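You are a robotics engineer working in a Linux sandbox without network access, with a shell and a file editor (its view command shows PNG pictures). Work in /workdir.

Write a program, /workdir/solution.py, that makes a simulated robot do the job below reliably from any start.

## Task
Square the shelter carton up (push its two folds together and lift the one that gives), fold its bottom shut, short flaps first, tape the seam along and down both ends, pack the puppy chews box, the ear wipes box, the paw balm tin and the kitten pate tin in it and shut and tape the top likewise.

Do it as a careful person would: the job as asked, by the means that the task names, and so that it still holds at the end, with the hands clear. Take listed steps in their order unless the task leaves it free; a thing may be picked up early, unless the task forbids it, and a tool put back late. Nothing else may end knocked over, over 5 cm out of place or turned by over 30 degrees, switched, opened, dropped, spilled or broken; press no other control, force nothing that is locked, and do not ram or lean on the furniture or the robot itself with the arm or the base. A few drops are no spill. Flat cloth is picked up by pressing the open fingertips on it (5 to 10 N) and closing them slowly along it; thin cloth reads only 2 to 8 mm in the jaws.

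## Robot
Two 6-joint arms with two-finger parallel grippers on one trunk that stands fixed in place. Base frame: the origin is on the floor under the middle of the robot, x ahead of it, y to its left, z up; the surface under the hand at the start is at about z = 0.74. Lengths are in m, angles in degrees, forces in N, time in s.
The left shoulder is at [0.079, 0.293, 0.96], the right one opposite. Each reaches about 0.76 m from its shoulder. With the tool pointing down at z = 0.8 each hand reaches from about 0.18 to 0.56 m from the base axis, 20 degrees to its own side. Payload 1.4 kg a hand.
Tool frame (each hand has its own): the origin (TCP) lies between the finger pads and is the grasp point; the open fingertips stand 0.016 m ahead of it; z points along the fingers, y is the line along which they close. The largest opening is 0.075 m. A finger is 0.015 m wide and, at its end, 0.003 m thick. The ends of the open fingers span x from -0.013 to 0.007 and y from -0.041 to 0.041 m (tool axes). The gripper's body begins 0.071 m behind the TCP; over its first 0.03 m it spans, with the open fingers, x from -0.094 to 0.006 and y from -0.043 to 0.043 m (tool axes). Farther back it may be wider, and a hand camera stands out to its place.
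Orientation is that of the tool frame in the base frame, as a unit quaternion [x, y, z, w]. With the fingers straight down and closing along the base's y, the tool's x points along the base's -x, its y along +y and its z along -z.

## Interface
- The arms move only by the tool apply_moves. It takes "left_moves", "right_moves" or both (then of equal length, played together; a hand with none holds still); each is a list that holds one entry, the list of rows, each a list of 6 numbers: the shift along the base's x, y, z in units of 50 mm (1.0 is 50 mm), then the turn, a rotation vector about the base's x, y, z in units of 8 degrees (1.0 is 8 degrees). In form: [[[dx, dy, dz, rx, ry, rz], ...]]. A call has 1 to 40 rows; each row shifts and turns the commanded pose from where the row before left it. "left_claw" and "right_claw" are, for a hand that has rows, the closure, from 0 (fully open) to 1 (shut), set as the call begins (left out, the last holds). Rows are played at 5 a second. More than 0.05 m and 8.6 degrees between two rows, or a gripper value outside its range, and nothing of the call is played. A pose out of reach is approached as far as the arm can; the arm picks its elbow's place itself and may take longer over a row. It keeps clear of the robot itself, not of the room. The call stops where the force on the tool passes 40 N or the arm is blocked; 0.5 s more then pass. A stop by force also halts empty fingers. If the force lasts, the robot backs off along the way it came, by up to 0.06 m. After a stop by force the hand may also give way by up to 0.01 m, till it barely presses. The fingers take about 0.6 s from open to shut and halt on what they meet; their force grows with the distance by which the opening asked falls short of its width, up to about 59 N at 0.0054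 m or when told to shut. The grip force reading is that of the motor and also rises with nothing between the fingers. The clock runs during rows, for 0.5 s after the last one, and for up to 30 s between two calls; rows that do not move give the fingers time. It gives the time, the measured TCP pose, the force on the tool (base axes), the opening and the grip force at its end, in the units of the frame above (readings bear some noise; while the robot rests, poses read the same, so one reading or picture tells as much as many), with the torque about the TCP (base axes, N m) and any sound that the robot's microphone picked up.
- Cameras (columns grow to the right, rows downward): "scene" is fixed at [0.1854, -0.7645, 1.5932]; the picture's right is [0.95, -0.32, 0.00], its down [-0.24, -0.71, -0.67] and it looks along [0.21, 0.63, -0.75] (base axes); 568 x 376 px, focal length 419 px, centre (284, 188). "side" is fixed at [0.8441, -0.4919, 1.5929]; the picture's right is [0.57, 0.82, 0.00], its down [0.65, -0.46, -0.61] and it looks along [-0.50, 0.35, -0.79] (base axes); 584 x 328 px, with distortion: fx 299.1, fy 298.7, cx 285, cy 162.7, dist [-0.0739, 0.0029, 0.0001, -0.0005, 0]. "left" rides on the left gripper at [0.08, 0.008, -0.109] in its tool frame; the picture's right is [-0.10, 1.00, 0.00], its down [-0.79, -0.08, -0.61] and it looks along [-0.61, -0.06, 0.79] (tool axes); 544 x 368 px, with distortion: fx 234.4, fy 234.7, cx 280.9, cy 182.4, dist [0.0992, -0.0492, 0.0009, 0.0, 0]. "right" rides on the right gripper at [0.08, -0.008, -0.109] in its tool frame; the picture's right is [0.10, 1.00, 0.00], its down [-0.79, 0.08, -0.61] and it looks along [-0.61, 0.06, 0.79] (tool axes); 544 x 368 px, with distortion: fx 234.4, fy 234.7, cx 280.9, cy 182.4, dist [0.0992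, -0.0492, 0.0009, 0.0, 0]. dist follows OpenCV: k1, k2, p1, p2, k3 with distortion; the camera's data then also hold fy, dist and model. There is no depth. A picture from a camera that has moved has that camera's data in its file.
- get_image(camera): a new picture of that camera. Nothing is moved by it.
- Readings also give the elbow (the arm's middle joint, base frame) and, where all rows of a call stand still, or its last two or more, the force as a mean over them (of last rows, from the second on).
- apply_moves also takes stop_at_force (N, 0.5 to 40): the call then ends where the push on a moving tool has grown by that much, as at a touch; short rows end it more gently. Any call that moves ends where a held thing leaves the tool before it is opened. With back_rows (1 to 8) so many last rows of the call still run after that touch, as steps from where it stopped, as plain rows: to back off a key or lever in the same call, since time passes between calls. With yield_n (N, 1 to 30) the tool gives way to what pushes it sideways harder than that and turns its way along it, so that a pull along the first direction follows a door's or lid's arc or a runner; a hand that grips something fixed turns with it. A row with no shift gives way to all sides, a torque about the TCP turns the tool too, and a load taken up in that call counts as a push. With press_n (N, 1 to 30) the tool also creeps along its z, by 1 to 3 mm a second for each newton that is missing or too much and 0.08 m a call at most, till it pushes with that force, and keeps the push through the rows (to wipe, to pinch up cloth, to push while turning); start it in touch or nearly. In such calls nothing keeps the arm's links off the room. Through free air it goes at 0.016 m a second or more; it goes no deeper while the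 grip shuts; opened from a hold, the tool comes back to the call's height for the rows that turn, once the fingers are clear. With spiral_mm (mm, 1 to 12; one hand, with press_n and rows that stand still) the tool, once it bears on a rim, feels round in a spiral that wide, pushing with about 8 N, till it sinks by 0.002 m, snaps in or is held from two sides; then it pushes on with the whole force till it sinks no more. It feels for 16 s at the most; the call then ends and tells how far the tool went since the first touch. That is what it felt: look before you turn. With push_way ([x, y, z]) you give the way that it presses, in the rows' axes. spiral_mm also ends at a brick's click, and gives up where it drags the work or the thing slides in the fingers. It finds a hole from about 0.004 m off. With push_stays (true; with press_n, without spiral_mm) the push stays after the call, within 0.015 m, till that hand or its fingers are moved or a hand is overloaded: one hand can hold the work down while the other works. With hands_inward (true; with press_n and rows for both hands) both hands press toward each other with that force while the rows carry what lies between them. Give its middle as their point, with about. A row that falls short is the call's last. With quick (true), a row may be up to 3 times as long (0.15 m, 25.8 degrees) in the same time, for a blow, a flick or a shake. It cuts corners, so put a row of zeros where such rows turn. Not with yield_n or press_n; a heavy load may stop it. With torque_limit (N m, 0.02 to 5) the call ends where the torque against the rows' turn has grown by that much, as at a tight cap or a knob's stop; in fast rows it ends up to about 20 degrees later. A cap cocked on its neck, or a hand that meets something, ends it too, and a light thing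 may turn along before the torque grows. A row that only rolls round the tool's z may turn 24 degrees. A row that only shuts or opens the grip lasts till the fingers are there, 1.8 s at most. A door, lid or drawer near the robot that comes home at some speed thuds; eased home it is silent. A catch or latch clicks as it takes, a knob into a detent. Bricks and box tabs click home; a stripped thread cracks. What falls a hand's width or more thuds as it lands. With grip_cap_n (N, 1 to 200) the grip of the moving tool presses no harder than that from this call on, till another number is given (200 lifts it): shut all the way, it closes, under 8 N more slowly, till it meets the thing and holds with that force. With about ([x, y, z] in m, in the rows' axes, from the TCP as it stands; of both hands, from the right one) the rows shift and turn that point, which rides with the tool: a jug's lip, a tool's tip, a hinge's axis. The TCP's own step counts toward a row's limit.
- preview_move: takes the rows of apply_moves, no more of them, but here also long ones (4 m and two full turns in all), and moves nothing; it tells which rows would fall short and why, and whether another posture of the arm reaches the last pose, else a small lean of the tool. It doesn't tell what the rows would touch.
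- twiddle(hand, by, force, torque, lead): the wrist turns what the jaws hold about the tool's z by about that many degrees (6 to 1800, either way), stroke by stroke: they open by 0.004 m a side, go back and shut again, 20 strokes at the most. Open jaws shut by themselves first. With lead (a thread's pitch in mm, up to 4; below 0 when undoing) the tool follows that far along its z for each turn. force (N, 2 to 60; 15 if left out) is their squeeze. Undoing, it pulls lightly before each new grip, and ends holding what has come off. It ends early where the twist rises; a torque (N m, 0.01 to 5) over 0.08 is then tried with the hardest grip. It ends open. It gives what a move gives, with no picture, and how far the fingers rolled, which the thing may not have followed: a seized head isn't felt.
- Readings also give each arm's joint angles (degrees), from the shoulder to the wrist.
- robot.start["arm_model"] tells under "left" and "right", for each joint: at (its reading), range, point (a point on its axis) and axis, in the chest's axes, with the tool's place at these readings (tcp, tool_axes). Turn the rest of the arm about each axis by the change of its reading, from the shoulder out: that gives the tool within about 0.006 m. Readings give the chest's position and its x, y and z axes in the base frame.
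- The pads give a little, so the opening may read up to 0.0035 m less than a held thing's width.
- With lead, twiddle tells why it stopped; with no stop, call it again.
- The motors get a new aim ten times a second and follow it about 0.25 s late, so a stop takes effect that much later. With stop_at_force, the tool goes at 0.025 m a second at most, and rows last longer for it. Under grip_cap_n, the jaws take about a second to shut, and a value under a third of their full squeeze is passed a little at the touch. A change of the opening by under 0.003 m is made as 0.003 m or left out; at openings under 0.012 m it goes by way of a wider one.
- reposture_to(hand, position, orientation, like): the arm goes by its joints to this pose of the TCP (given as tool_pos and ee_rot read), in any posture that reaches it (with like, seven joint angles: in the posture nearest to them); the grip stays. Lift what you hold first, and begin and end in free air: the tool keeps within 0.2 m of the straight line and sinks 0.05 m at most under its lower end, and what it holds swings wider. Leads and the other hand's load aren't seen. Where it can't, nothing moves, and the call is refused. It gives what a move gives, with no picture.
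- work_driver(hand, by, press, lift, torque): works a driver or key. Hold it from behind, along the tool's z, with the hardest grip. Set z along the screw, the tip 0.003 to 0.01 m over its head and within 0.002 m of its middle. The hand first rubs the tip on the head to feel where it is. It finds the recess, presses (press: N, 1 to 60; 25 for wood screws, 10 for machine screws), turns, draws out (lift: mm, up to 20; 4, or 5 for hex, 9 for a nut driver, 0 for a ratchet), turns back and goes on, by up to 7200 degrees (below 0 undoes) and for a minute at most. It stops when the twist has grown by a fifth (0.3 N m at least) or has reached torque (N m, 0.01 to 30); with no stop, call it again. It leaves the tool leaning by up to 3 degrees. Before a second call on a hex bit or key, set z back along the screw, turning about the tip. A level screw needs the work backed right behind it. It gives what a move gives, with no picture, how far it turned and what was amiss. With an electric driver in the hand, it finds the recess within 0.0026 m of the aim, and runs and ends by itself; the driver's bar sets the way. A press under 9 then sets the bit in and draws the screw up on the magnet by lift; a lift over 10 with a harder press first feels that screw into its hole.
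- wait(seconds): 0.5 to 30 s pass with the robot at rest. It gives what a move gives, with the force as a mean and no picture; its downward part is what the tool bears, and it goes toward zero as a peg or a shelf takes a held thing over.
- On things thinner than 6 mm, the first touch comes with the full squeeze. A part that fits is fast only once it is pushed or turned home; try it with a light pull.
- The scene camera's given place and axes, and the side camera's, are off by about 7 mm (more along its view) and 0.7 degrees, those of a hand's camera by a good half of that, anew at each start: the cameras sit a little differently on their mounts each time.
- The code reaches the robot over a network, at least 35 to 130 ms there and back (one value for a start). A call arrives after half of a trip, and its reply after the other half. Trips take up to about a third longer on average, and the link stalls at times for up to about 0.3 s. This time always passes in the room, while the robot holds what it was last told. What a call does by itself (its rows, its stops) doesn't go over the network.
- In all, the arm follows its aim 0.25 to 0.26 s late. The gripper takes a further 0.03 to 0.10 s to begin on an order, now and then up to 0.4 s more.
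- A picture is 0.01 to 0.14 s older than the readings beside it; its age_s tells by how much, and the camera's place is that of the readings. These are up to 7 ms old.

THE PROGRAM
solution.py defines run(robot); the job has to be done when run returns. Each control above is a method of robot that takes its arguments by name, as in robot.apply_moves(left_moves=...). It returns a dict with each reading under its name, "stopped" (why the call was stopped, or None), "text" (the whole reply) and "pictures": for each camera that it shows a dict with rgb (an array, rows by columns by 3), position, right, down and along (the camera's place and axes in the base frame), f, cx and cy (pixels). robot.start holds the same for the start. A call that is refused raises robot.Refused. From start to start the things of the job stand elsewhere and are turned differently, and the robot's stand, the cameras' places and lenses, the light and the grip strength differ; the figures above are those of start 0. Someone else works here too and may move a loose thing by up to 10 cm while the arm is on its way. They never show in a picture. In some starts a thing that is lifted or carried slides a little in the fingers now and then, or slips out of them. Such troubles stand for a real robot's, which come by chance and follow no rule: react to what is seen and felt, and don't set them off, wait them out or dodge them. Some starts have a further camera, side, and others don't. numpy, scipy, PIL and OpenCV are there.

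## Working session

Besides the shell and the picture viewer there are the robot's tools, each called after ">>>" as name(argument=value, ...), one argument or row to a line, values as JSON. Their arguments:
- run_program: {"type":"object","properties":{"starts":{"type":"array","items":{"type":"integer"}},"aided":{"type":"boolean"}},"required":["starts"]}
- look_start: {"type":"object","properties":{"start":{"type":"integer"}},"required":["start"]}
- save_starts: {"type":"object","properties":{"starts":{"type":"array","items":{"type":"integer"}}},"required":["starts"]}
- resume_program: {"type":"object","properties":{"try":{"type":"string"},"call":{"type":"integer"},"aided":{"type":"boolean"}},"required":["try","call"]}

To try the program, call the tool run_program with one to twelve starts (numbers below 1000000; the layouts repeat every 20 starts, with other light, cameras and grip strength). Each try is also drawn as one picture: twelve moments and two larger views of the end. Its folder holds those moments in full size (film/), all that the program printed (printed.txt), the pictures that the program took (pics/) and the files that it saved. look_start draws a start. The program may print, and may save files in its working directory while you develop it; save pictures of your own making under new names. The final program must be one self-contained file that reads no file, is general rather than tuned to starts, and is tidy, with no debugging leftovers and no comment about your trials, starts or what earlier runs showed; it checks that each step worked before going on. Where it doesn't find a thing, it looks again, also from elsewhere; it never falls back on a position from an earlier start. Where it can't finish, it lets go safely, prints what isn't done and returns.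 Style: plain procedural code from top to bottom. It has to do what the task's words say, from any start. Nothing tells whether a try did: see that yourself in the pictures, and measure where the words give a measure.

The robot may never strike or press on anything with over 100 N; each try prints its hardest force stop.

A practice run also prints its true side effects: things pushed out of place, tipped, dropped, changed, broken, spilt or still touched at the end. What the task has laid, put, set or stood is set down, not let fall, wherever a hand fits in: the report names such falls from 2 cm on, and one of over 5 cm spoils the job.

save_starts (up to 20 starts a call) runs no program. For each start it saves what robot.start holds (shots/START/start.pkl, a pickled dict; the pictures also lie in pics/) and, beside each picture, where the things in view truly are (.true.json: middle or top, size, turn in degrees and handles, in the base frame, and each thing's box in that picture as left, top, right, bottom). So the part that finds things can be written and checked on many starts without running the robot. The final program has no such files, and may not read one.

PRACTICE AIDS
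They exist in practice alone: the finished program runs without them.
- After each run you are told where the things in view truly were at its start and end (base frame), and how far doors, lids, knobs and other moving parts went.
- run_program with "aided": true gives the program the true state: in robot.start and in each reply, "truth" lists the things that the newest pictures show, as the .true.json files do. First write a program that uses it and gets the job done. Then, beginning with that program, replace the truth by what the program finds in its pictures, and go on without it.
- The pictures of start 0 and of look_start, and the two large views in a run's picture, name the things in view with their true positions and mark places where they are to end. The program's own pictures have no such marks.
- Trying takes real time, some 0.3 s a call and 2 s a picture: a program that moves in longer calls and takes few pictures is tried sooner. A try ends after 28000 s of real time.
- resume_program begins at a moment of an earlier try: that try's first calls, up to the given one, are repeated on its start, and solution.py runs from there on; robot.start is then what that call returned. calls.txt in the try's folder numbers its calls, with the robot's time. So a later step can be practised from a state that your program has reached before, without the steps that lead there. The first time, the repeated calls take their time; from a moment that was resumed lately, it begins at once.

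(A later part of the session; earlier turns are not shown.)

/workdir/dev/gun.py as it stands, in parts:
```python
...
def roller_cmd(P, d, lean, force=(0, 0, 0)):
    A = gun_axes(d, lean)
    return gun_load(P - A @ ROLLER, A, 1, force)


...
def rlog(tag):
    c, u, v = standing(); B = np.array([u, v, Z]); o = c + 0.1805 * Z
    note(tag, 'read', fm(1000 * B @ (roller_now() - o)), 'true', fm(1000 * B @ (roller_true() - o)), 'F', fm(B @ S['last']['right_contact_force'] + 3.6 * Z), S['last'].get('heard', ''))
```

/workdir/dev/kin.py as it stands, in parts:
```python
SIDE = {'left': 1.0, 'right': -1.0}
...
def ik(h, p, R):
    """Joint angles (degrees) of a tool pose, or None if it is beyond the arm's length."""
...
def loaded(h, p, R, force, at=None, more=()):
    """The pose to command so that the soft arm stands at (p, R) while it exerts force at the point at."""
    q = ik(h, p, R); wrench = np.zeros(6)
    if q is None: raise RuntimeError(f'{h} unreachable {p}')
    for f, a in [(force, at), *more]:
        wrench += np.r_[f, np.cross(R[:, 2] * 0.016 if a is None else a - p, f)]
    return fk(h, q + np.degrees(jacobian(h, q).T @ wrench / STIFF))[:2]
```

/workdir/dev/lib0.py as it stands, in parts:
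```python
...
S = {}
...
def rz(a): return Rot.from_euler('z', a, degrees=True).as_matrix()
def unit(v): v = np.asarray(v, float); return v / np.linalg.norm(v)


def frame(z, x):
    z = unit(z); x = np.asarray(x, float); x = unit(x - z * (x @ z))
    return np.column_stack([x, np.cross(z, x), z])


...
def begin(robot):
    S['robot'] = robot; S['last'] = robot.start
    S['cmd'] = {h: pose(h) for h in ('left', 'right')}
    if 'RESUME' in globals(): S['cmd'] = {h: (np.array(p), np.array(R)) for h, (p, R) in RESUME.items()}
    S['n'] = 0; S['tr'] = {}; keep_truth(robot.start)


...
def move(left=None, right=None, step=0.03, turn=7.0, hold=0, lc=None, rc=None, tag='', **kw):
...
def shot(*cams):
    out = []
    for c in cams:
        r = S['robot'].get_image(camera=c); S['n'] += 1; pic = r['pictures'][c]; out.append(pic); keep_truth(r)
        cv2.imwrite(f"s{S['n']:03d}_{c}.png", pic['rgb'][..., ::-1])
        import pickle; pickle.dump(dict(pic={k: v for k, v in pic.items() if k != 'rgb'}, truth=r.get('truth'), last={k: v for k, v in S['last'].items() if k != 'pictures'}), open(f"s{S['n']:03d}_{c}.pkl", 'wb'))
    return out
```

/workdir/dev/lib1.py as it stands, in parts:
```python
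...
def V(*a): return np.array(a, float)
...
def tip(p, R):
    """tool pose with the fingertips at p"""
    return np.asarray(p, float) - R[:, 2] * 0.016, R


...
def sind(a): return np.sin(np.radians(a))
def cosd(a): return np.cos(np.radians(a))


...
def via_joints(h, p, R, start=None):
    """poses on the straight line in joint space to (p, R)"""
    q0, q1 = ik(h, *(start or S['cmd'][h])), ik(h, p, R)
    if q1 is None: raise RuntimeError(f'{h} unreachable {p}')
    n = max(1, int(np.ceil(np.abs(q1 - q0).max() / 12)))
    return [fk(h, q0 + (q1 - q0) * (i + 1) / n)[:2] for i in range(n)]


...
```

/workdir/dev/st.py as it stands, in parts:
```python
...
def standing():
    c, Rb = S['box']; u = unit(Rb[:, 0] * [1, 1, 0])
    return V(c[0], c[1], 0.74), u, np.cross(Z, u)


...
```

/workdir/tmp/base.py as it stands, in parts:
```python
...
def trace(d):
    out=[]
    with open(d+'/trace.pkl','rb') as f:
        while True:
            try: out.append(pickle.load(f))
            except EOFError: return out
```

```bash
cd /workdir && cat dev/lib0.py dev/kin.py dev/lib1.py && cat mk.sh mkr.sh
```

```text
import time
import numpy as np
import cv2
from scipy.spatial.transform import Rotation as Rot

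np.set_printoptions(precision=4, suppress=True, linewidth=200)
S = {}
DOWN = np.array([[-1.0, 0, 0], [0, 1, 0], [0, 0, -1]])


def rx(a): return Rot.from_euler('x', a, degrees=True).as_matrix()
def ry(a): return Rot.from_euler('y', a, degrees=True).as_matrix()
def rz(a): return Rot.from_euler('z', a, degrees=True).as_matrix()
def unit(v): v = np.asarray(v, float); return v / np.linalg.norm(v)


def frame(z, x):
    z = unit(z); x = np.asarray(x, float); x = unit(x - z * (x @ z))
    return np.column_stack([x, np.cross(z, x), z])


def pose(h, r=None):
    r = r or S['last']
    return np.array(r[h + '_tool_pos']), Rot.from_quat(r[h + '_ee_rot']).as_matrix()


def begin(robot):
    S['robot'] = robot; S['last'] = robot.start
    S['cmd'] = {h: pose(h) for h in ('left', 'right')}
    if 'RESUME' in globals(): S['cmd'] = {h: (np.array(p), np.array(R)) for h, (p, R) in RESUME.items()}
    S['n'] = 0; S['tr'] = {}; keep_truth(robot.start)


def fm(v): return ','.join(f'{x:.0f}' if abs(x) > 0.5 else '0' for x in v)


def log(*a):
    with open('log.txt', 'a') as f: print(*a, file=f)


def brief(tag='', hands=('left', 'right')):
    r = S['last']
    out = f"[{S['n']}] t={r['clock']:.1f} {tag} {(r['stopped'] or '')[:75]}"
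    for h in hands:
        p, R = pose(h); pc, Rc = S['cmd'][h]
        out += f" | {h[0]} {fm(p*1000)} e={fm((p-pc)*1000)} a={fm(np.degrees(Rot.from_matrix(R@Rc.T).as_rotvec()))} F={fm(r[h+'_contact_force'])} w={r[h+'_gripper_width']*1000:.1f} m={margin(h,p,R):.0f}"
    log(out + extra())
    import pickle
    with open('trace.pkl', 'ab') as f: pickle.dump(dict(n=S['n'], tag=tag, cmd=dict(S['cmd']), r={k: v for k, v in r.items() if k not in ('pictures', 'text')}), f)


def path_rows(start, pts, step, turn):
    p0, R0 = start; segs = []
    for p, R in pts:
        p = p0 if p is None else np.asarray(p, float); R = R0 if R is None else R
        rv = Rot.from_matrix(R @ R0.T).as_rotvec()
        n = max(1, int(np.ceil(max(np.linalg.norm(p - p0) / step, np.degrees(np.linalg.norm(rv)) / turn) - 1e-9)))
        segs.append((p - p0, rv, n)); p0, R0 = p, R
    return segs, (p0, R0)


def move(left=None, right=None, step=0.03, turn=7.0, hold=0, lc=None, rc=None, tag='', **kw):
    want = {h: v for h, v in (('left', left), ('right', right)) if v is not None}
    segs = {}; ends = {}
    for h, pts in want.items():
        segs[h], ends[h] = path_rows(S['cmd'][h], pts, step, turn)
    rows = {h: [] for h in want}
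    for i in range(max(len(s) for s in segs.values())):
        n = max(s[i][2] for s in segs.values() if i < len(s))
        for h, s in segs.items():
            row = [0.0] * 6 if i >= len(s) else list(s[i][0] / n / 0.05) + list(np.degrees(s[i][1]) / n / 8)
            rows[h] += [[float(v) for v in row]] * n
    for h in rows: rows[h] += [[0.0] * 6] * hold
    for h in rows:
        p, R = S['cmd'][h]
        for row in rows[h]:
            p = p + np.array(row[:3]) * 0.05; R = Rot.from_rotvec(np.radians(row[3:]) * 8).as_matrix() @ R
            if margin(h, p, R) < 0.5: raise RuntimeError(f'{tag} {h} unreachable {p} {ik(h,p,R)}')
    total = len(next(iter(rows.values())))
    for k in range(0, total, 40):
        args = dict(kw)
        for h in rows: args[h + '_moves'] = [rows[h][k:k + 40]]
        if lc is not None: args['left_claw'] = lc
        if rc is not None: args['right_claw'] = rc
        S['last'] = S['robot'].apply_moves(**args); S['n'] += 1
        short = any('out of reach' in k for k in S['last'])
        if S['last']['stopped'] or short: break
    for h in want: S['cmd'][h] = pose(h) if S['last']['stopped'] or short else ends[h]
    brief(tag, list(want))
    return S['last']


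def shot(*cams):
    out = []
    for c in cams:
        r = S['robot'].get_image(camera=c); S['n'] += 1; pic = r['pictures'][c]; out.append(pic); keep_truth(r)
        cv2.imwrite(f"s{S['n']:03d}_{c}.png", pic['rgb'][..., ::-1])
        import pickle; pickle.dump(dict(pic={k: v for k, v in pic.items() if k != 'rgb'}, truth=r.get('truth'), last={k: v for k, v in S['last'].items() if k != 'pictures'}), open(f"s{S['n']:03d}_{c}.pkl", 'wb'))
    return out

SIDE = {'left': 1.0, 'right': -1.0}
Q_LO = np.array([-148.0, -88, 2, -88, 2, -118])
Q_HI = np.array([173.0, 118, 175, 88, 178, 118])
UPPER, FORE, FORE_UP, WRIST, HAND, CRANK = 0.264, 0.245, 0.06, 0.0739, 0.1664, 0.044


def fk(h, q):
    s = SIDE[h]
    R = rz(-s * q[0]); p = np.array([0.06, 0.3 * s, 0.96]) + R @ [0.02, 0, 0]
    pts = [p]
    R = R @ ry(q[1]); p = p + R @ [0, 0, UPPER]; pts.append(p)
    R = R @ ry(q[2]); p = p + R @ [-FORE_UP, 0, FORE]; pts.append(p)
    R = R @ ry(q[3]); p = p + R @ [0, 0, WRIST]; pts.append(p)
    R = R @ rx(-s * (q[4] - 90)) @ rz(-s * q[5])
    return p + R @ [CRANK, 0, HAND], R, pts


def ik(h, p, R):
    """Joint angles (degrees) of a tool pose, or None if it is beyond the arm's length."""
    s = SIDE[h]
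    w = np.asarray(p) - R @ [CRANK, 0, HAND] - [0.06, 0.3 * s, 0.96]
    az = np.degrees(np.arctan2(w[1], w[0]))
    Rl = rz(-az) @ R; z = Rl[:, 2]
    pitch = np.degrees(np.arctan2(z[0], z[2]))
    if pitch < -30: pitch += 360
    Rw = ry(-pitch) @ Rl
    side = np.degrees(np.arctan2(-Rw[1, 2], Rw[2, 2]))
    Rr = rx(-side) @ Rw
    roll = np.degrees(np.arctan2(Rr[1, 0], Rr[0, 0]))
    a = np.hypot(w[0], w[1]) - 0.02 - WRIST * np.sin(np.radians(pitch))
    b = w[2] - WRIST * np.cos(np.radians(pitch))
    fore = np.hypot(FORE, FORE_UP)
    c = (a * a + b * b - UPPER ** 2 - fore ** 2) / (2 * UPPER * fore)
    if abs(c) > 1: return None
    e = np.arccos(c)
    q2 = np.degrees(np.arctan2(a, b) - np.arctan2(fore * np.sin(e), UPPER + fore * np.cos(e)))
    q3 = np.degrees(e + np.arctan2(FORE_UP, FORE))
    return np.array([-s * az, q2, q3, pitch - q2 - q3, 90 - s * side, -s * roll])


def margin(h, p, R):
    """Degrees left to the nearest joint limit (negative if the pose cannot be taken)."""
    q = ik(h, p, R)
    if q is None: return -99.0
    return float(min((q - Q_LO).min(), (Q_HI - q).min(), q[2] - 25))


STIFF = np.array([330.0, 330, 400, 13.7, 13.5, 11])


def jacobian(h, q):
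    p0, R0, _ = fk(h, q); J = np.zeros((6, 6))
    for i in range(6):
        p, R, _ = fk(h, q + np.eye(6)[i] * 0.01)
        J[:, i] = np.r_[p - p0, Rot.from_matrix(R @ R0.T).as_rotvec()] / np.radians(0.01)
    return J


def loaded(h, p, R, force, at=None, more=()):
    """The pose to command so that the soft arm stands at (p, R) while it exerts force at the point at."""
    q = ik(h, p, R); wrench = np.zeros(6)
    if q is None: raise RuntimeError(f'{h} unreachable {p}')
    for f, a in [(force, at), *more]:
        wrench += np.r_[f, np.cross(R[:, 2] * 0.016 if a is None else a - p, f)]
    return fk(h, q + np.degrees(jacobian(h, q).T @ wrench / STIFF))[:2]

def view_pose(target, yaw, tilt, dist, off=20, roll=0):
    """tool pose whose camera sees target at 'off' degrees from the tool's z"""
    R = rz(yaw) @ rx(roll) @ ry(-tilt) @ DOWN
    d = R @ [-np.sin(np.radians(off)), 0, np.cos(np.radians(off))]
    cam = np.asarray(target) - d * dist
    return cam - R @ [0.08, 0, -0.109], R


def keep_truth(r):
    tr = {t['name'].replace('shelter carton ', ''): t for t in r.get('truth') or []}
    S['tr'].update(tr)
    for n in ('left wall', 'right wall', 'back wall'):
        if n in tr: S['th'] = tr[n]['now'] if n != 'back wall' else 180 - tr[n]['now']
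    th = S.get('th', 2.0); e = V(cosd(th), 0, sind(th)); nr = V(sind(th), 0, -cosd(th)); A = []; B = []
    walls = {'front': (-0.075 * e, -Z, 0.0505), 'back': (0.075 * e, Z, 0.0505), 'right': (V(0.11, 0, 0), nr, 0.047), 'left': (V(-0.11, 0, 0), -nr, 0.047)}
    for w, (c, n, hh) in walls.items():
        t = tr.get('shelter carton' if w == 'front' else w + ' wall')
        if t: A.append(c + 0.00175 * n); B.append(t['centre'])
        for end, sg in (('top', 1), ('bottom', -1)):
            t = tr.get(f'{w} {end} flap')
            if t:
                a = t['now']; ax = V(0, sg, 0)
                A.append(c + hh * ax + 0.038 * (cosd(a) * ax - sind(a) * n) + 0.00175 * (cosd(a) * n + sind(a) * ax)); B.append(t['centre'])
    if len(A) >= 3:
        A = np.array(A); B = np.array(B)
        if np.linalg.svd(A - A.mean(0))[1][1] > 0.03:
            R = Rot.align_vectors(B - B.mean(0), A - A.mean(0))[0].as_matrix()
            S['box'] = (B.mean(0) - R @ A.mean(0), R); S['fit'] = np.abs((A - A.mean(0)) @ R.T - (B - B.mean(0))).max(); S['boxn'] = S['n']


def extra():
    r = S['last']; keep_truth(r); out = ''
    for k in r:
        if k not in ('stopped', 'text', 'clock', 'truth', 'pictures') and not k.startswith(('left_', 'right_', 'chest', 'left joints', 'right joints', 'stopped')): out += f'\n    !! {k}: {r[k]}'
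    tr = {t['name'].replace('shelter carton ', ''): t for t in r.get('truth') or []}
    if tr:
        out += '\n    ' + ' '.join(''.join(w[0] for w in n.split()[:2]) + f"={t['now']:.0f}" for n, t in sorted(tr.items()) if 'flap' in n and abs(t['now']) > 1.5)
        if S.get('boxn') == S['n']:
            c, R = S['box']; u = R[:, 0]; vv = R[:, 1]; f = np.cross(Z, u)
            out += f" th={S['th']:.1f} C {fm(c*1000)} y{np.degrees(np.arctan2(u[1],u[0])):.0f} p{np.degrees(np.arctan2(vv[2],vv@f)):.0f} r{np.degrees(np.arcsin(u[2])):.0f}"
        n = 'red tape gun'
        if n in tr: out += f" | gun {fm(np.array(tr[n]['centre'])*1000)} y{tr[n]['yaw']:.0f} {tr[n].get('tilt', '')}"
    return out


def V(*a): return np.array(a, float)
Z = V(0, 0, 1)


def tip(p, R):
    """tool pose with the fingertips at p"""
    return np.asarray(p, float) - R[:, 2] * 0.016, R


def axis_turn(axis, deg): return Rot.from_rotvec(unit(axis) * np.radians(deg)).as_matrix()


def carton():
    c, R = S['box']; u = unit(R[:, 0] * [1, 1, 0]); C = c - 0.075 * cosd(S['th']) * u
    return V(C[0], C[1], 0.74), u, np.cross(Z, u)


def tand(a): return np.tan(np.radians(a))
def sind(a): return np.sin(np.radians(a))
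def cosd(a): return np.cos(np.radians(a))


def settle(goals, tries=3, tol=0.0006, **kw):
    """servo the hands' read poses onto goals {h: (p, R)}"""
    for i in range(tries):
        cmd = {}
        for h, (p, R) in goals.items():
            pn, Rn = pose(h); e = p - pn
            if np.linalg.norm(e) > tol: cmd[h] = [(S['cmd'][h][0] + np.clip(e, -0.004, 0.004), R)]
        if not cmd: break
        move(**cmd, tag='servo', **kw)


def tipz(h):
    p, R = pose(h); return (p + R[:, 2] * 0.016)[2] - 0.74


def note(*a):
    with open('note.txt', 'a') as f: print(*a, file=f)


def gun():
    t = S['tr'].get('red tape gun', dict(centre=[0.456, -0.536, 0.769], yaw=9.0)); G = V(*t['centre']); a = np.radians(t['yaw'])
    g1 = V(np.cos(a), np.sin(a), 0); return G, g1, np.cross(Z, g1)


def aim(cam, target, up, off=18):
    """tool pose whose camera stands at cam and sees target 'off' degrees from the tool's z; tool x toward up"""
    R = frame(np.asarray(target) - cam, up) @ ry(off)
    return np.asarray(cam) - R @ [0.08, 0, -0.109], R


def via_joints(h, p, R, start=None):
    """poses on the straight line in joint space to (p, R)"""
    q0, q1 = ik(h, *(start or S['cmd'][h])), ik(h, p, R)
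    if q1 is None: raise RuntimeError(f'{h} unreachable {p}')
    n = max(1, int(np.ceil(np.abs(q1 - q0).max() / 12)))
    return [fk(h, q0 + (q1 - q0) * (i + 1) / n)[:2] for i in range(n)]


def best_aim(h, cam, target, zmin=0.8):
    d = unit(np.asarray(target) - cam); x0 = frame(d, V(1, 0.1, 0.2))[:, 0]
    c = [aim(cam, target, axis_turn(d, a) @ x0) for a in range(0, 360, 10)]
    return max(c, key=lambda e: margin(h, *e) - 1000 * max(0, zmin - e[0][2]))


def gun_axes(d, lean):
    g1 = -(Z * cosd(lean) + d * sind(lean)); g2 = Z * sind(lean) - d * cosd(lean)
    return np.column_stack([g1, g2, np.cross(g1, g2)])


def gun_tool(roller, d, lean, grip=-0.052, tilt=15):
    A = gun_axes(d, lean)
    return roller + A @ [grip - 0.1415, 0.0267, 0.001], A @ frame(V(tand(tilt), 0, -1), V(-1, 0, 0))


def roller_at(grip=-0.052, tilt=15):
    p, R = pose('right'); A = R @ frame(V(tand(tilt), 0, -1), V(-1, 0, 0)).T
    return p - A @ [grip - 0.1415, 0.0267, 0.001]


def gun_cmd(roller, d, lean, force=(0, 0, 0), **kw):
    p, R = gun_tool(roller, d, lean, **kw); A = gun_axes(d, lean)
    return loaded('right', p, R, np.asarray(force, float), roller, [(3.6 * Z, roller + A @ [-0.125, 0.04, 0])])


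def clamp_tool(h, centre, u, psi, gap, beta=55, flip=1):
    """open hand whose two fingertips stand gap off the short wall of a carton with this centre"""
    n = u * SIDE[h]; v = np.cross(Z, u); r = sind(psi) * v + cosd(psi) * Z
    R = frame(r * cosd(beta) + n * sind(beta), -n * flip)
    return tip(centre - n * (0.1135 + gap + cosd(beta) * (0.013 if flip > 0 else 0.007)), R)


def best_clamp(h, u, path, psis=range(92, 136, 4)):
    """(beta, flip, psi) that keeps the arm farthest from its limits along path [(centre, angle, gap)]"""
    options = [(b, 1, p) for b in (52, 60, 68) for p in psis] + [(b, -1, p) for b in (32, 42, 52) for p in psis]
    score = lambda o: min(margin(h, *clamp_tool(h, c, u, o[2] + a, gap, o[0], o[1])) for c, a, gap in path)
    best = max(options, key=score); note(h, best, round(score(best), 1))
    return best


def pad_tool(h, point, u, psi, beta=35):
    """shut hand whose fingertip's long edge lies on a short wall at point"""
    n = u * SIDE[h]; v = np.cross(Z, u); r = sind(psi) * v + cosd(psi) * Z
    return tip(point - n * 0.003 * cosd(beta), frame(r * cosd(beta) + n * sind(beta), cosd(psi) * v - sind(psi) * Z))
#!/bin/bash
cd /workdir; cat dev/lib0.py dev/kin.py dev/lib1.py "$@" > solution.py; python3 -m py_compile solution.py
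#!/bin/bash
# mkr.sh RUNNUMBER N files... : build for a resume after the program's log entry N of that run
cd /workdir; d=$(ls -d runs/$1_*); n=$2; shift 2
cat dev/lib0.py dev/kin.py dev/lib1.py "$@" > solution.py
python3 - $d $n <<'P'
import sys,re
exec(open('/workdir/tmp/base.py').read())
d,n=sys.argv[1],int(sys.argv[2]); es=[e for e in trace(d) if e['n']<=n]; e=es[-1]
open('/workdir/solution.py','a').write('\nRESUME = '+repr({h:(p.tolist(),R.tolist()) for h,(p,R) in e['cmd'].items()})+'\n')
c=[l.split() for l in open(d+'/calls.txt') if re.match(r'\d+ ',l)]
print('resume',d[5:],'call',[l[0] for l in c if abs(float(l[1])-e['r']['clock'])<0.11 and l[3]=='apply_moves'])
P
python3 tmp/dry.py $d $n
```

```bash
cd /workdir && cat dev/sq.py dev/st.py dev/gun.py dev/e22.py
```

```text
def square():
    T = lambda side, fwd, x: frame(-Z + u * tand(side) + v * tand(fwd), x)
    tl, tr, zr = 38, 30, 0.0065
    C, u, v = carton(); C = C + 0.02 * v
    L = C - 0.11 * u; H = C + 0.11 * u; F = C + 0.26 * u
    Rl = T(tl, 3, -v); Rr = T(-tr, 10, -v)
    move(left=[tip(L - 0.008 * u + 0.04 * Z, Rl)], right=[tip(F + 0.012 * u + 0.04 * Z, Rr)], lc=1, rc=1, tag='above')
    move(left=[tip(L - 0.008 * u - 0.003 * Z, Rl)], right=[tip(F + 0.012 * u - 0.003 * Z, Rr)], step=0.015, tag='down')
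    z0l, z0 = tipz('left'), tipz('right')
    g = tip(F + 0.008 * u + (z0 + zr) * Z, Rr)
    pl = tip(L - 0.003 * u + z0l * Z, Rl)
    move(right=[g], left=[loaded('left', *pl, -3 * Z)], tag='raise'); settle({'right': g})
    for f, z in [(3, 0), (8, 0.0), (14, 0.015), (20, 0.025)]:
        pr = tip(F + 0.002 * u + (z0 + zr + z) * Z, Rr)
        move(left=[loaded('left', *pl, f * u - (2 + 0.1 * f) * Z)], right=[loaded('right', *pr, -f * u)], step=0.006, tag=f'in {f} {z}')
    ls, rs = [], []
    for th, f in [(20, 15), (30, 12), (45, 9), (60, 7), (75, 6), (90, 6)]:
        Fp = H + 0.15 * (cosd(th) * u + sind(th) * Z) + 0.0035 * Z; d = unit(L - Fp)
        ls.append(loaded('left', *pl, f * u - (2 + 0.1 * f) * Z)); rs.append(loaded('right', *tip(Fp + 0.002 * u, Rr), f * d))
    move(left=ls, right=rs, step=0.008, tag='arc')
    pr, Rr = pose('right'); pl, Rl = pose('left')
    Fp = pr + Rr[:, 2] * 0.016; Lp = pl + Rl[:, 2] * 0.016
    def go(a, f):
        Lq = Lp + 0.213 * ((1 - cosd(a)) * u + sind(a) * Z); d = unit(Fp - Lq)
        return loaded('left', *tip(Lq, Rl), f * d + 0.5 * Z), loaded('right', *tip(Fp, Rr), -f * d)
    w = [go(a, 6) for a in (8, 16, 25, 34, 39)]
    move(left=[e[0] for e in w], right=[e[1] for e in w], step=0.008, tag='over')
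    w = [go(a, 5) for a in (34, 25, 16, 8, 0)]
    move(left=[e[0] for e in w], right=[e[1] for e in w], step=0.01, tag='back')
    move(left=[tip(Lp - 0.01 * u + 0.004 * Z, Rl)], right=[tip(Fp + 0.01 * u, Rr)], step=0.006, tag='ease')
    move(right=[tip(Fp + 0.06 * u - 0.01 * Z, Rr), tip(Fp + 0.12 * u, Rr)], step=0.015, tag='off')
    pl, Rl = pose('left')
    move(left=[(pl - 0.03 * u + 0.12 * Z, Rl)], tag='up')
    shot('scene')

def stand_up():
    c, Rb = S['box']; u = unit(Rb[:, 0] * [1, 1, 0]); v = np.cross(Z, u); c = V(c[0], c[1], 0.8185)
    at = lambda a, up=0.022: V(c[0], c[1], 0.74 + 0.1265 * sind(a) + 0.0785 * cosd(a) + up) + (V(0.37, -0.145, 0) - c * [1, 1, 0]) * a / 90
    psi = {'left': (115, 1.0), 'right': (108, 0.76)}
    def pad(h, point, a, beta=38):
        p0, k = psi[h]; p, R = pad_tool(h, point, u, p0 + k * a, beta)
        return p, R @ rz(-SIDE[h] * (1 - k) * (a - 45) / sind(beta))
    def hands(c, a, gap, f=0):
        up = cosd(a) * Z + sind(a) * v
        return {h: loaded(h, *pad(h, c - SIDE[h] * (u * (0.1135 + gap) + 0.003 * up), a), f * SIDE[h] * u + (0.5 * Z if f else 0)) for h in SIDE}
    go = lambda way, **kw: move(**{h: [hands(*w)[h] for w in way] for h in SIDE}, **kw)
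    a = hands(c + 0.04 * Z, 0, 0.03)
    move(**{h: via_joints(h, *a[h]) for h in SIDE}, lc=1, rc=1, tag='pre')
    go([(c, 0, 0.015)], tag='beside')
    go([(c, 0, 0), (c, 0, 0, 7)], step=0.006, tag='clamp')
    go([(c + 0.015 * Z, 0, 0, 7)] + [(at(a), a, 0, 7) for a in (10, 20, 30, 45, 60, 70, 80, 90)], step=0.015, turn=5, tag='turn')
    go([(at(90, 0.003), 90, 0, 7)], step=0.005, tag='down')
    go([(at(90, 0.003), 90, 0), (at(90, 0.003), 90, 0.03)], step=0.008, tag='open')
    shot('scene')


def standing():
    c, Rb = S['box']; u = unit(Rb[:, 0] * [1, 1, 0])
    return V(c[0], c[1], 0.74), u, np.cross(Z, u)


def flap_point(hinge, n, a, r, off=0.006):
    return hinge + r * (cosd(a) * Z + sind(a) * n) + off * (sind(a) * Z - cosd(a) * n)


def short_flaps(top, amax=138):
    c, u, v = standing(); th = S['th']; m = sind(th) * u - cosd(th) * v
    def at(h, a, r=0.05, off=0.006, tau=35):
        n = m * SIDE[h]; R = frame(-Z * cosd(tau) + n * sind(tau) + v * (0.2 if h == 'left' else 0.1), -n)
        return tip(flap_point(c - SIDE[h] * 0.11 * u + (top - 0.003) * Z, n, a, r, off), R)
    move(**{h: via_joints(h, *at(h, 0, 0.05, 0.04)) for h in SIDE}, lc=1, rc=1, tag='pre')
    for seq in ((0, 15, 30, 45), (60, 75, 90), (105, 120), (amax,)):
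        move(**{h: [at(h, a) for a in seq] for h in SIDE}, step=0.008, tag=f'short {seq[-1]}')
    shot('scene')
    move(**{h: [at(h, a) for a in (120, 100, 80, 60)] + [at(h, 20, 0.1)] for h in SIDE}, step=0.015, tag='back')
    shot('scene', 'left')

GRIP = V(-0.052, -0.0173, 0.001); ROLL = V(0.033, 0.0085, 0); ROLLER = V(0.1415, -0.044, 0); TILT = 25


def gun_hand(G, A, flip=1):
    return G + A @ GRIP, A @ frame(V(tand(TILT), 0, -1), V(flip, 0, 0))


def gun_load(G, A, flip=1, force=(0, 0, 0)):
    return loaded('right', *gun_hand(G, A, flip), np.asarray(force, float), G + A @ ROLLER, [(3.6 * Z, G + A @ V(0.016, -0.004, 0))])


def take_gun(G, A, flip):
    p, R = gun_hand(G, A, flip)
    move(right=via_joints('right', p + 0.09 * Z, R), rc=0.2, tag='above')
    move(right=[(p, R)], tag='down')
    move(right=[(None, None)], hold=4, rc=1, tag='shut')


def put_gun(G, A, flip):
    p, R = gun_hand(G, A, flip)
    move(right=[gun_load(G + 0.01 * Z, A, flip), (p, R)], step=0.01, tag='put')
    move(right=[(None, None)], hold=3, rc=0.2, tag='open')
    move(right=[(p + 0.09 * Z, R)], tag='leave')


def roller_cmd(P, d, lean, force=(0, 0, 0)):
    A = gun_axes(d, lean)
    return gun_load(P - A @ ROLLER, A, 1, force)


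def roller_now():
    p, R = pose('right'); A = R @ frame(V(tand(TILT), 0, -1), V(1, 0, 0)).T
    return p + A @ (ROLLER - GRIP)


def roller_true():
    t = S['tr']['red tape gun']; G = V(*t['centre']); hd = unit(V(*t['handles'][0]) - G)
    p, R = pose('right'); A = R @ frame(V(tand(TILT), 0, -1), V(1, 0, 0)).T
    A = Rot.align_vectors([hd], [A @ unit(V(-0.093, -0.0173, 0))])[0].as_matrix() @ A
    return G + A @ ROLLER


def rlog(tag):
    c, u, v = standing(); B = np.array([u, v, Z]); o = c + 0.1805 * Z
    note(tag, 'read', fm(1000 * B @ (roller_now() - o)), 'true', fm(1000 * B @ (roller_true() - o)), 'F', fm(B @ S['last']['right_contact_force'] + 3.6 * Z), S['last'].get('heard', ''))

def run(robot):
    begin(robot)
    shot('scene', 'side')
    c, u, v = standing(); top = 0.1805; r = 0.012; e = 0.1135
    def go(*seq, **kw):
        move(right=[roller_cmd(c + a * u + (top + z) * Z, -u, lean, -fu * u - fz * Z) for a, z, lean, fu, fz in seq], step=kw.pop('step', 0.006), tag=str(seq[-1]), **kw); rlog(np.round(seq[-1], 3))
    go((e + r, -0.052, -5, 0, 0), (e + r, -0.052, -5, 7, 0), hold=2)
    go((e + r, -0.012, -5, 7, -1)); y0 = roller_now() @ u
    for z in np.arange(-0.009, 0.03, 0.003):
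        go((e + r, z, -5, 6.5, -1))
        if roller_now() @ u < y0 - 0.014: break
    a = (roller_now() - c) @ u
    go((a, r, -3, 2.5, 7)); go((0.02, r, 5, 2, 7)); go((0.0, r, 5, 2, 7)); shot('scene')
    p, R = pose('left'); move(left=[(p + 0.003 * Z, R)], step=0.005, tag='ease'); move(left=[(p + 0.02 * Z, R)], step=0.005, tag='ease'); move(left=[(p + 0.06 * Z - 0.1 * u, R)], tag='leave')
    move(left=via_joints('left', *best_aim('left', c + 0.12 * v - 0.26 * u + 0.27 * Z, c - 0.08 * u + 0.17 * Z)), tag='watch'); shot('left')
    go((-0.05, r, 10, 2, 7)); go((-0.09, r, 15, 2, 7)); shot('scene', 'left')
```

```bash
cd /workdir && cat dev/e18.py dev/e19.py dev/e20.py dev/e21.py dev/vis.py; cat tmp/base.py tmp/dry.py tmp/v.sh tmp/lg.sh
```

```text
def run(robot):
    begin(robot)
    shot('scene')
    c, u, v = standing(); th = S['th']; m = sind(th) * u - cosd(th) * v
    def at(h, a, r=0.06, f=3.5, off=0.012):
        tau = np.interp(a, [0, 40], [52, 38])
        n = m * SIDE[h]; R = frame(-Z * cosd(tau) + n * sind(tau) + 0.15 * v, -n - 0.5 * v)
        P = flap_point(c - 0.015 * v - SIDE[h] * 0.11 * u + (0.177 - 0.003) * Z, n, a, r, 0.0035 + np.interp(a, [0, 60, 90], [0.007, 0.001, 0.002]) + (0.03 if f < 0 else 0))
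        return loaded(h, *tip(P, R), max(f, 0) * (cosd(a) * n - sind(a) * Z))
    move(**{h: via_joints(h, *at(h, 0, 0.06, -1)) for h in SIDE}, lc=1, rc=1, tag='pre')
    for seq in (((0, 0), (5, 1.5)), ((15, 3.5), (30, 3.5)), ((45, 3.5), (60, 3.5)), ((70, 3.5),), ((50, 0), (35, 0)), ((50, 0), (70, 3.5), (80, 3.5)), ((60, 0), (40, 0)), ((60, 0), (80, 3.5), (90, 3.5)), ((100, 3.5), (110, 3.5)), ((90, 0), (70, 0), (45, 0))):
        move(**{h: [at(h, a, 0.06, f) for a, f in seq] for h in SIDE}, step=0.007, tag=f'short {seq[-1][0]}')
        if S['th'] < 68: break
    shot('scene', 'left')

def run(robot):
    begin(robot)
    shot('scene')
    c, u, v = standing(); th = S['th']; m = sind(th) * u - cosd(th) * v
    def at(h, a, r=0.055, f=3.5):
        tau = np.interp(a, [0, 40, 110, 135, 165], [52, 38, 38, 30, 12])
        n = m * SIDE[h]; R = frame(-Z * cosd(tau) + n * sind(tau) + 0.15 * v, -n - 0.5 * v)
        P = flap_point(c - 0.012 * v - SIDE[h] * 0.11 * u + (0.177 - 0.003) * Z, n, a, r, 0.0035 + np.interp(a, [0, 60, 90, 150], [0.007, 0.001, 0.002, 0.006]))
        return loaded(h, *tip(P, R), max(f, 0) * (cosd(a) * n - sind(a) * Z))
    def go(*seq): move(**{h: [at(h, a, 0.055, f) for a, f in seq] for h in SIDE}, step=0.009, tag=f'short {seq[-1][0]}')
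    go((60, 0), (80, 2), (95, 3), (110, 3.5)); robot.wait(seconds=15); go((90, 0), (70, 0), (50, 0))
    go((70, 1), (90, 2), (110, 3), (125, 3.5), (135, 3.5)); go((110, 0), (90, 0), (70, 0), (55, 0))
    go((70, 1), (90, 2), (110, 3), (135, 3.5), (148, 4)); shot('scene'); go((160, 4)); shot('scene'); go((135, 0), (110, 0), (90, 0), (70, 0), (55, 0))
    robot.wait(seconds=5); go((50, 0))

def run(robot):
    begin(robot)
    shot('scene')
    c, u, v = standing(); top = 0.177
    def at(h, a, f=0, r=0.062, out=0):
        n = v * SIDE[h]; R = frame(-Z + SIDE[h] * u * tand(36) + v * 0.55, -v)
        P = flap_point(c - 0.075 * n + top * Z, n, a, r, 0.0035 + out + np.interp(a, [0, 60, 90], [0.014, 0.004, 0.001]))
        return loaded(h, *tip(P, R), f * (cosd(a) * n - sind(a) * Z))
    def go(*seq, **kw): move(**{h: [at(h, *e) for e in seq] for h in SIDE}, step=0.008, tag=f'long {seq[-1][0]}', **kw)
    move(**{h: [(pose(h)[0] - SIDE[h] * 0.06 * u + 0.05 * Z, None)] for h in SIDE}, tag='up')
    move(**{h: via_joints(h, *at(h, 0, 0, 0.1, 0.01)) for h in SIDE}, tag='over')
    go((0, 0, 0.062, 0.01), (0, 0))
    go((6, 2), (15, 5)); go((30, 6),); go((45, 6), (60, 6)); go((75, 6), (90, 6, 0.06))
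    shot('scene')
    go((70, 2), (50, 0), (35, 0), (20, 0, 0.1))
    shot('scene')
    move(right=[(pose('right')[0] + 0.15 * u, None)], tag='away')
    R = frame(-Z + u * tand(35), -u)
    hold = lambda z, f: loaded('left', *tip(c - 0.075 * u + (top + z) * Z, R), -f * Z)
    move(left=via_joints('left', *hold(0.085, 0)), lc=0.2, tag='hover')
    move(left=[hold(0.05, 0), hold(0.035, 6)], step=0.01, tag='press')
    move(left=[hold(0.02, 11)], step=0.005, lc=0.45, tag='press')
    move(left=[hold(0.0035, 13)], step=0.005, lc=0.6, tag='press')
    shot('scene', 'left')

def run(robot):
    begin(robot)
    shot('scene')
    c, u, v = standing(); top = 0.177
    R = frame(-Z + u * tand(35), -u)
    hold = lambda z, f: loaded('left', *tip(c - 0.085 * u + (top + z) * Z, R), -f * Z)
    move(left=via_joints('left', *hold(0.085, 0)), lc=0, tag='hover'); shot('left')
    move(left=[hold(0.05, 0), hold(0.033, 6)], step=0.01, tag='press')
    move(left=[hold(0.02, 11)], step=0.005, lc=0.25, tag='press')
    move(left=[hold(0.008, 13)], step=0.005, lc=0.5, tag='press')
    move(left=[hold(0.0035, 13)], step=0.005, lc=0.6, tag='press')
    shot('left')
    G, A = V(0.456, -0.536, 0.769), rz(9); A2 = rz(49); G2 = G + A @ ROLL - A2 @ ROLL
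    take_gun(G, A, -1)
    move(right=[gun_load(G + 0.012 * Z, A, -1), gun_load(G2 + 0.012 * Z, A2, -1)], tag='swing'); put_gun(G2, A2, -1)
    take_gun(G2, A2, 1)
    move(right=[gun_load(G2 + 0.08 * Z, A2)], tag='lift'); shot('scene')
    c, u, v = standing()
    way = via_joints('right', *roller_cmd(c + 0.19 * u + 0.125 * Z, -u, -10))
    for p, R in way: note(fm(1000 * (p + R @ frame(V(tand(TILT), 0, -1), V(1, 0, 0)).T @ (ROLLER - GRIP))), ik('right', p, R).round())
    move(right=way, tag='ready')
    shot('scene', 'left', 'right', 'side'); note([t['name'] for t in S['last']['truth']])

def project(pic, P):
    """Pixel coordinates of base-frame points in a picture."""
    d = np.asarray(P, float) - pic['position']
    depth = np.maximum(d @ pic['along'], 1e-3)
    x, y = (d @ pic['right']) / depth, (d @ pic['down']) / depth
    if 'dist' in pic:
        k1, k2, p1, p2, k3 = pic['dist']
        r2 = np.minimum(x * x + y * y, 2.4)
        g = 1 + k1 * r2 + k2 * r2 ** 2 + k3 * r2 ** 3
        x, y = x * g + 2 * p1 * x * y + p2 * (r2 + 2 * x * x), y * g + p1 * (r2 + 2 * y * y) + 2 * p2 * x * y
    return np.stack([pic['cx'] + pic['f'] * x, pic['cy'] + pic.get('fy', pic['f']) * y], -1)


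def rays(pic, uv):
    """Base-frame directions of the lines of sight through pixels."""
    K = np.array([[pic['f'], 0, pic['cx']], [0, pic.get('fy', pic['f']), pic['cy']], [0, 0, 1]])
    n = cv2.undistortPointsIter(np.asarray(uv, float).reshape(-1, 1, 2), K, np.asarray(pic.get('dist', np.zeros(5)), float), None, None, (3, 30, 1e-7))[:, 0]
    return n[:, :1] * pic['right'] + n[:, 1:] * pic['down'] + pic['along']


def on_plane(pic, uv, z):
    d = rays(pic, uv)
    return pic['position'] + d * ((z - pic['position'][2]) / d[:, 2:])
import pickle, json, glob, sys, os
for f in ('lib0','kin','lib1','vis'): exec(open(f'/workdir/dev/{f}.py').read())
def load_start(s): return pickle.load(open(f'/workdir/shots/{s}/start.pkl','rb'))
def start_truth(s):
    d={}
    for f in glob.glob(f'/workdir/shots/{s}/pics/*.true.json'):
        for t in json.load(open(f))['things']: d[t['name'].replace('shelter carton ','')]=t
    return d
def load_shot(f):
    f=f.rsplit('.',1)[0]; d=pickle.load(open(f+'.pkl','rb')); p=d['pic']; p['rgb']=cv2.imread(f+'.png')[...,::-1].copy(); p['truth']={t['name'].replace('shelter carton ',''):t for t in d['truth'] or []}; p['last']=d['last']; return p
def ortho(pic,x0,x1,y0,y1,z,res):
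    xs=np.arange(x1,x0,-res); ys=np.arange(y1,y0,-res)
    P=np.stack(list(np.meshgrid(xs,ys,indexing='ij'))+[np.full((len(xs),len(ys)),z)],-1)
    uv=project(pic,P).astype(np.float32)
    return cv2.remap(pic['rgb'],uv[...,0],uv[...,1],cv2.INTER_CUBIC)[...,::-1].copy()
def trace(d):
    out=[]
    with open(d+'/trace.pkl','rb') as f:
        while True:
            try: out.append(pickle.load(f))
            except EOFError: return out
"""kinematic dry run of solution.py: python3 tmp/dry.py START  |  python3 tmp/dry.py runs/xxx CALL"""
import sys, os, pickle, runpy, tempfile, copy
exec(open('/workdir/tmp/base.py').read())
class Mock:
    class Refused(Exception): pass
    def __init__(s, start):
        s.start=start; s.r=dict(start); s.r['pictures']={}; s.c={h:pose(h,start) for h in SIDE}
    def apply_moves(s, **k):
        for h in SIDE:
            if h+'_moves' in k:
                p,R=s.c[h]; rows=k[h+'_moves'][0]; assert 1<=len(rows)<=40
                for row in rows:
                    assert np.linalg.norm(row[:3])<=1.0001 and np.linalg.norm(row[3:])<=1.07, row
                    p=p+np.array(row[:3])*.05; R=Rot.from_rotvec(np.radians(row[3:])*8).as_matrix()@R
                s.c[h]=p,R; s.r[h+'_tool_pos']=list(p); s.r[h+'_ee_rot']=list(Rot.from_matrix(R).as_quat())
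        s.r['clock']+=0.5+0.2*len(rows); return dict(s.r)
    def get_image(s,camera): return dict(pictures={camera:s.start['pictures'][camera]},truth=s.r.get('truth'))
    def wait(s,seconds): return dict(s.r)
    def preview_move(s,**k): return dict(text='')
if sys.argv[1].isdigit():
    st=load_start(int(sys.argv[1])); st['truth']=list(start_truth(int(sys.argv[1])).values())+([dict(name='red tape gun',centre=[0.456,-0.536,0.769],yaw=9.0)] if sys.argv[1]=='13' else [])
else:
    d=sys.argv[1].rstrip('/'); st=load_start(int(d.split('start')[1].split('_')[0])%20); tr={}
    es=[e for e in trace(d) if e['n']<=int(sys.argv[2])]
    for e in es:
        for t in e['r'].get('truth') or []: tr[t['name']]=t
    st.update(es[-1]['r']); st['truth']=list(tr.values())
os.chdir(tempfile.mkdtemp())
g=runpy.run_path('/workdir/solution.py')
m=Mock(st)
if 'RESUME' in g: m.c={h:(np.array(p),np.array(R)) for h,(p,R) in g['RESUME'].items()}
try: g['run'](m)
except RuntimeError as e: print('DRY FAILED', e)
import re
L=open('log.txt').read() if os.path.exists('log.txt') else ' m=-1'; print('dry end; min margin', min(map(float,re.findall(r' m=(-?\d+)',L))))
if '-v' in sys.argv: print('\n'.join(l for l in L.split('\n') if l[:1]!=' '))

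if os.path.exists('note.txt') and '-n' in sys.argv: print(open('note.txt').read())
#!/bin/bash
# log + montage of the latest run: v.sh cols scale [glob]
cd /workdir; d=$(ls -d runs/* | tail -1); tmp/lg.sh; [ -f $d/note.txt ] && cat $d/note.txt; [ -s $d/printed.txt ] && tail -20 $d/printed.txt
[ "$1" != "-" ] && python3 tmp/mont.py tmp/a.png ${1:-4} ${2:-0.75} $d/${3:-s}*.png
#!/bin/bash
# latest log, one line a call
d=${1:-$(ls -d /workdir/runs/* | tail -1)}; echo $d
python3 - "$d" <<'P'
import sys,re
t=open(sys.argv[1]+'/log.txt').read().replace('\n    ',' # ').replace('stopped in row','STOP').replace('the force on the tool changed by as much as','force').replace('pe gun','gun').replace('| carton','C').replace('| inside','I')
t=re.sub(r' a=0,0,0| w=0.0| t=[\d.]+','',t)
t=re.sub(r'bw=[-0-9.]* |rw=[-0-9.]* | w=7[0-9.]*| m=[1-9][0-9]','',t)
last=None;out=[]
for l in t.split('\n'):
    m=re.search(r' \| gun.*',l)
    if m:
        if m.group(0)==last: l=l.replace(last,'')
        last=m.group(0)
    out.append(l)
print('\n'.join(out))
P
```

View /workdir/start0/pics/000_scene.png

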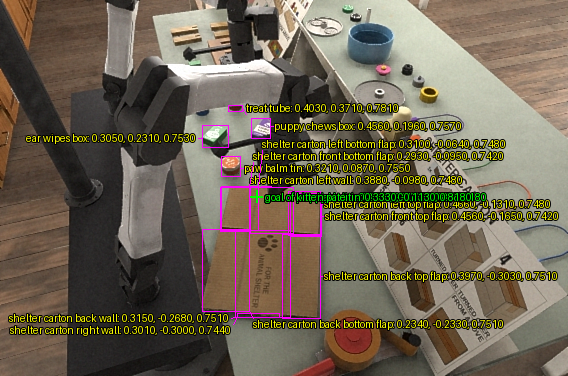

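```bash
cd /workdir && cat > dev/e23.py <<'E'

def run(robot):
    begin(robot)
    shot('scene')
    c, u, v = standing(); top = 0.1805; r = 0.012; e = 0.1135
    def go(*seq, **kw):
        move(right=[roller_cmd(c + a * u + (top + z) * Z, -u, lean, -fu * u - fz * Z) for a, z, lean, fu, fz in seq], step=kw.pop('step', 0.006), tag=str(np.round(seq[-1], 3)), **kw); rlog(np.round(seq[-1], 3))
    R = frame(u + 0.6 * v - 0.55 * Z, Z - 0.8 * v)
    br = lambda gap, f=0: loaded('left', *tip(c - (e + gap) * u - 0.058 * v + (top - 0.04) * Z, R), f * u)
    move(left=via_joints('left', *br(0.08)), lc=1, tag='pre'); move(left=[br(0.005), br(0.004, 1)], step=0.015, tag='brace'); shot('left', 'right')
    go((-0.08, r, 10, 2, 7)); go((-0.095, r, 10, 2, 6)); shot('left')
    go((-0.11, r, 10, 2, 2), (-0.12, r, 10, 2, 0), (-0.18, r, 5, 2, 0)); shot('scene', 'left')
    for a in (15, 30, 40, 47, 54, 61, 68):
        go((-e - 0.07 * cosd(a) - r * sind(a), -0.07 * sind(a) + r * cosd(a), 0, 2 * cosd(a), 2 * sind(a)))
        if 'snap' in str(S['last'].get('heard')): break
    shot('scene', 'left')
    go((-0.21, 0.06, 0, 0, 0), step=0.02); shot('scene', 'left', 'side')
E
./mkr.sh 047 18 dev/st.py dev/gun.py dev/e23.py; python3 tmp/dry.py runs/047_start13 18 -v | cut -c1-150
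```

```text
resume 047_start13 call ['120']
DRY FAILED pre left unreachable [0.3126 0.0321 0.8358] [ 23.6055  25.6173 144.2111 -20.599   45.5775 117.7829]
dry end; min margin -1.0
DRY FAILED pre left unreachable [0.3126 0.0321 0.8358] [ 23.6055  25.6173 144.2111 -20.599   45.5775 117.7829]
dry end; min margin -1.0
```

```bash
cd /workdir && sed -i 's/R = frame(u + 0.6 \* v - 0.55 \* Z, Z - 0.8 \* v)/R = frame(u + 0.6 * v - 0.55 * Z, Z + 0.6 * v)/' dev/e23.py && ./mkr.sh 047 18 dev/st.py dev/gun.py dev/e23.py; python3 tmp/dry.py runs/047_start13 18 -v | cut -c1-150; python3 - <<'P'
exec(open('/workdir/tmp/base.py').read())
u=V(0,-1,0);v=V(1,0,0)
z=unit(u+0.6*v-0.55*Z)
for a in range(0,360,30):
    R=frame(z,Z)@rz(a); p,R=tip(V(0.31,-0.03,0.88),R); print(a,R[:,0].round(2),ik('left',p,R).round())
e=[e for e in trace('runs/047_start13') if e['n']<=18][-1]
for h in SIDE: print(h,e['cmd'][h][0],ik(h,*e['cmd'][h]))
P
```

```text
resume 047_start13 call ['120']
DRY FAILED pre left unreachable [0.3167 0.0544 0.8168] [  39.3333   23.8221  164.4577  -59.6577   68.0249 -120.9162]
dry end; min margin -1.0
DRY FAILED pre left unreachable [0.3167 0.0544 0.8168] [  39.3333   23.8221  164.4577  -59.6577   68.0249 -120.9162]
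dry end; min margin -1.0

0 [ 0.22 -0.37  0.9 ] [ 48.  25. 161. -70.  80. 175.]
30 [-0.24 -0.57  0.78] [ 43.  23. 159. -66.  75. 143.]
60 [-0.63 -0.63  0.45] [ 40.  19. 156. -59.  73. 112.]
90 [-0.86 -0.51  0.  ] [ 39.  14. 153. -51.  72.  81.]
120 [-0.85 -0.26 -0.45] [ 41.   9. 151. -44.  74.  52.]
150 [-0.62  0.06 -0.78] [ 45.   6. 149. -39.  77.  24.]
180 [-0.22  0.37 -0.9 ] [ 49.   5. 149. -38.  81.  -4.]
210 [ 0.24  0.57 -0.78] [ 54.   5. 151. -41.  86. -32.]
240 [ 0.63  0.63 -0.45] [ 58.   7. 154. -46.  89. -61.]
270 [ 0.86  0.51 -0.  ] [ 59.  12. 157. -54.  90. -90.]
300 [0.85 0.26 0.45] [  57.   18.  160.  -62.   89. -121.]
330 [ 0.62 -0.06  0.78] [  53.   23.  161.  -69.   85. -152.]
left [0.3911 0.0397 0.9292] [ 14.1423  43.1462  98.2607  62.0358  12.7832 107.5548]
right [ 0.3542 -0.0834  1.1229] [ 53.7126  -9.6366  99.1085  40.3496 136.7079  23.7796]
```

```bash
cd /workdir && sed -i 's/R = frame(u + 0.6 \* v - 0.55 \* Z, Z + 0.6 \* v)/R = frame(u + 0.6 * v - 0.55 * Z, Z) @ rz(240)/' dev/e23.py && ./mkr.sh 047 18 dev/st.py dev/gun.py dev/e23.py; python3 tmp/dry.py runs/047_start13 18 -v | cut -c1-150
```

```text
resume 047_start13 call ['120']
dry end; min margin 7.0
dry end; min margin 7.0
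[3] t=257.6 pre  | l 288,53,887 e=0,0,0 a=0,0,0 F=1,0,0 w=30.4 m=7
[4] t=259.3 brace  | l 290,-25,889 e=0,0,0 a=0,0,0 F=1,0,0 w=30.4 m=21
[7] t=261.0 [-0.08   0.012 10.     2.     7.   ]  | r 354,-53,1123 e=0,0,0 a=0,0,0 F=-1,-1,2 w=21.8 m=39
[8] t=262.1 [-0.095  0.012 10.     2.     6.   ]  | r 354,-37,1125 e=0,0,0 a=0,0,0 F=-1,-1,2 w=21.8 m=37
[10] t=265.2 [-0.18   0.012  5.     2.     0.   ]  | r 358,31,1138 e=0,0,0 a=0,0,0 F=-1,-1,2 w=21.8 m=33
[13] t=266.5 [-0.184 -0.007  0.     1.932  0.518]  | r 358,19,1118 e=0,0,0 a=0,0,0 F=-1,-1,2 w=21.8 m=36
[14] t=267.8 [-0.18  -0.025  0.     1.732  1.   ]  | r 357,13,1098 e=0,0,0 a=0,0,0 F=-1,-1,2 w=21.8 m=37
[15] t=268.9 [-0.175 -0.036  0.     1.532  1.286]  | r 357,6,1086 e=0,0,0 a=0,0,0 F=-1,-1,2 w=21.8 m=37
[16] t=269.8 [-0.17  -0.043  0.     1.364  1.463]  | r 357,0,1078 e=0,0,0 a=0,0,0 F=-1,-1,2 w=21.8 m=37
[17] t=270.7 [-0.164 -0.05   0.     1.176  1.618]  | r 357,-7,1071 e=0,0,0 a=0,0,0 F=-1,-1,2 w=21.8 m=37
[18] t=271.6 [-0.158 -0.055  0.     0.97   1.749]  | r 357,-14,1064 e=0,0,0 a=0,0,0 F=-1,-1,2 w=21.8 m=38
[19] t=272.5 [-0.151 -0.06   0.     0.749  1.854]  | r 357,-23,1059 e=0,0,0 a=0,0,0 F=-1,-1,2 w=21.8 m=38
[22] t=274.4 [-0.21  0.06  0.    0.    0.  ]  | r 357,32,1182 e=0,0,0 a=0,0,0 F=-1,-1,2 w=21.8 m=29
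```

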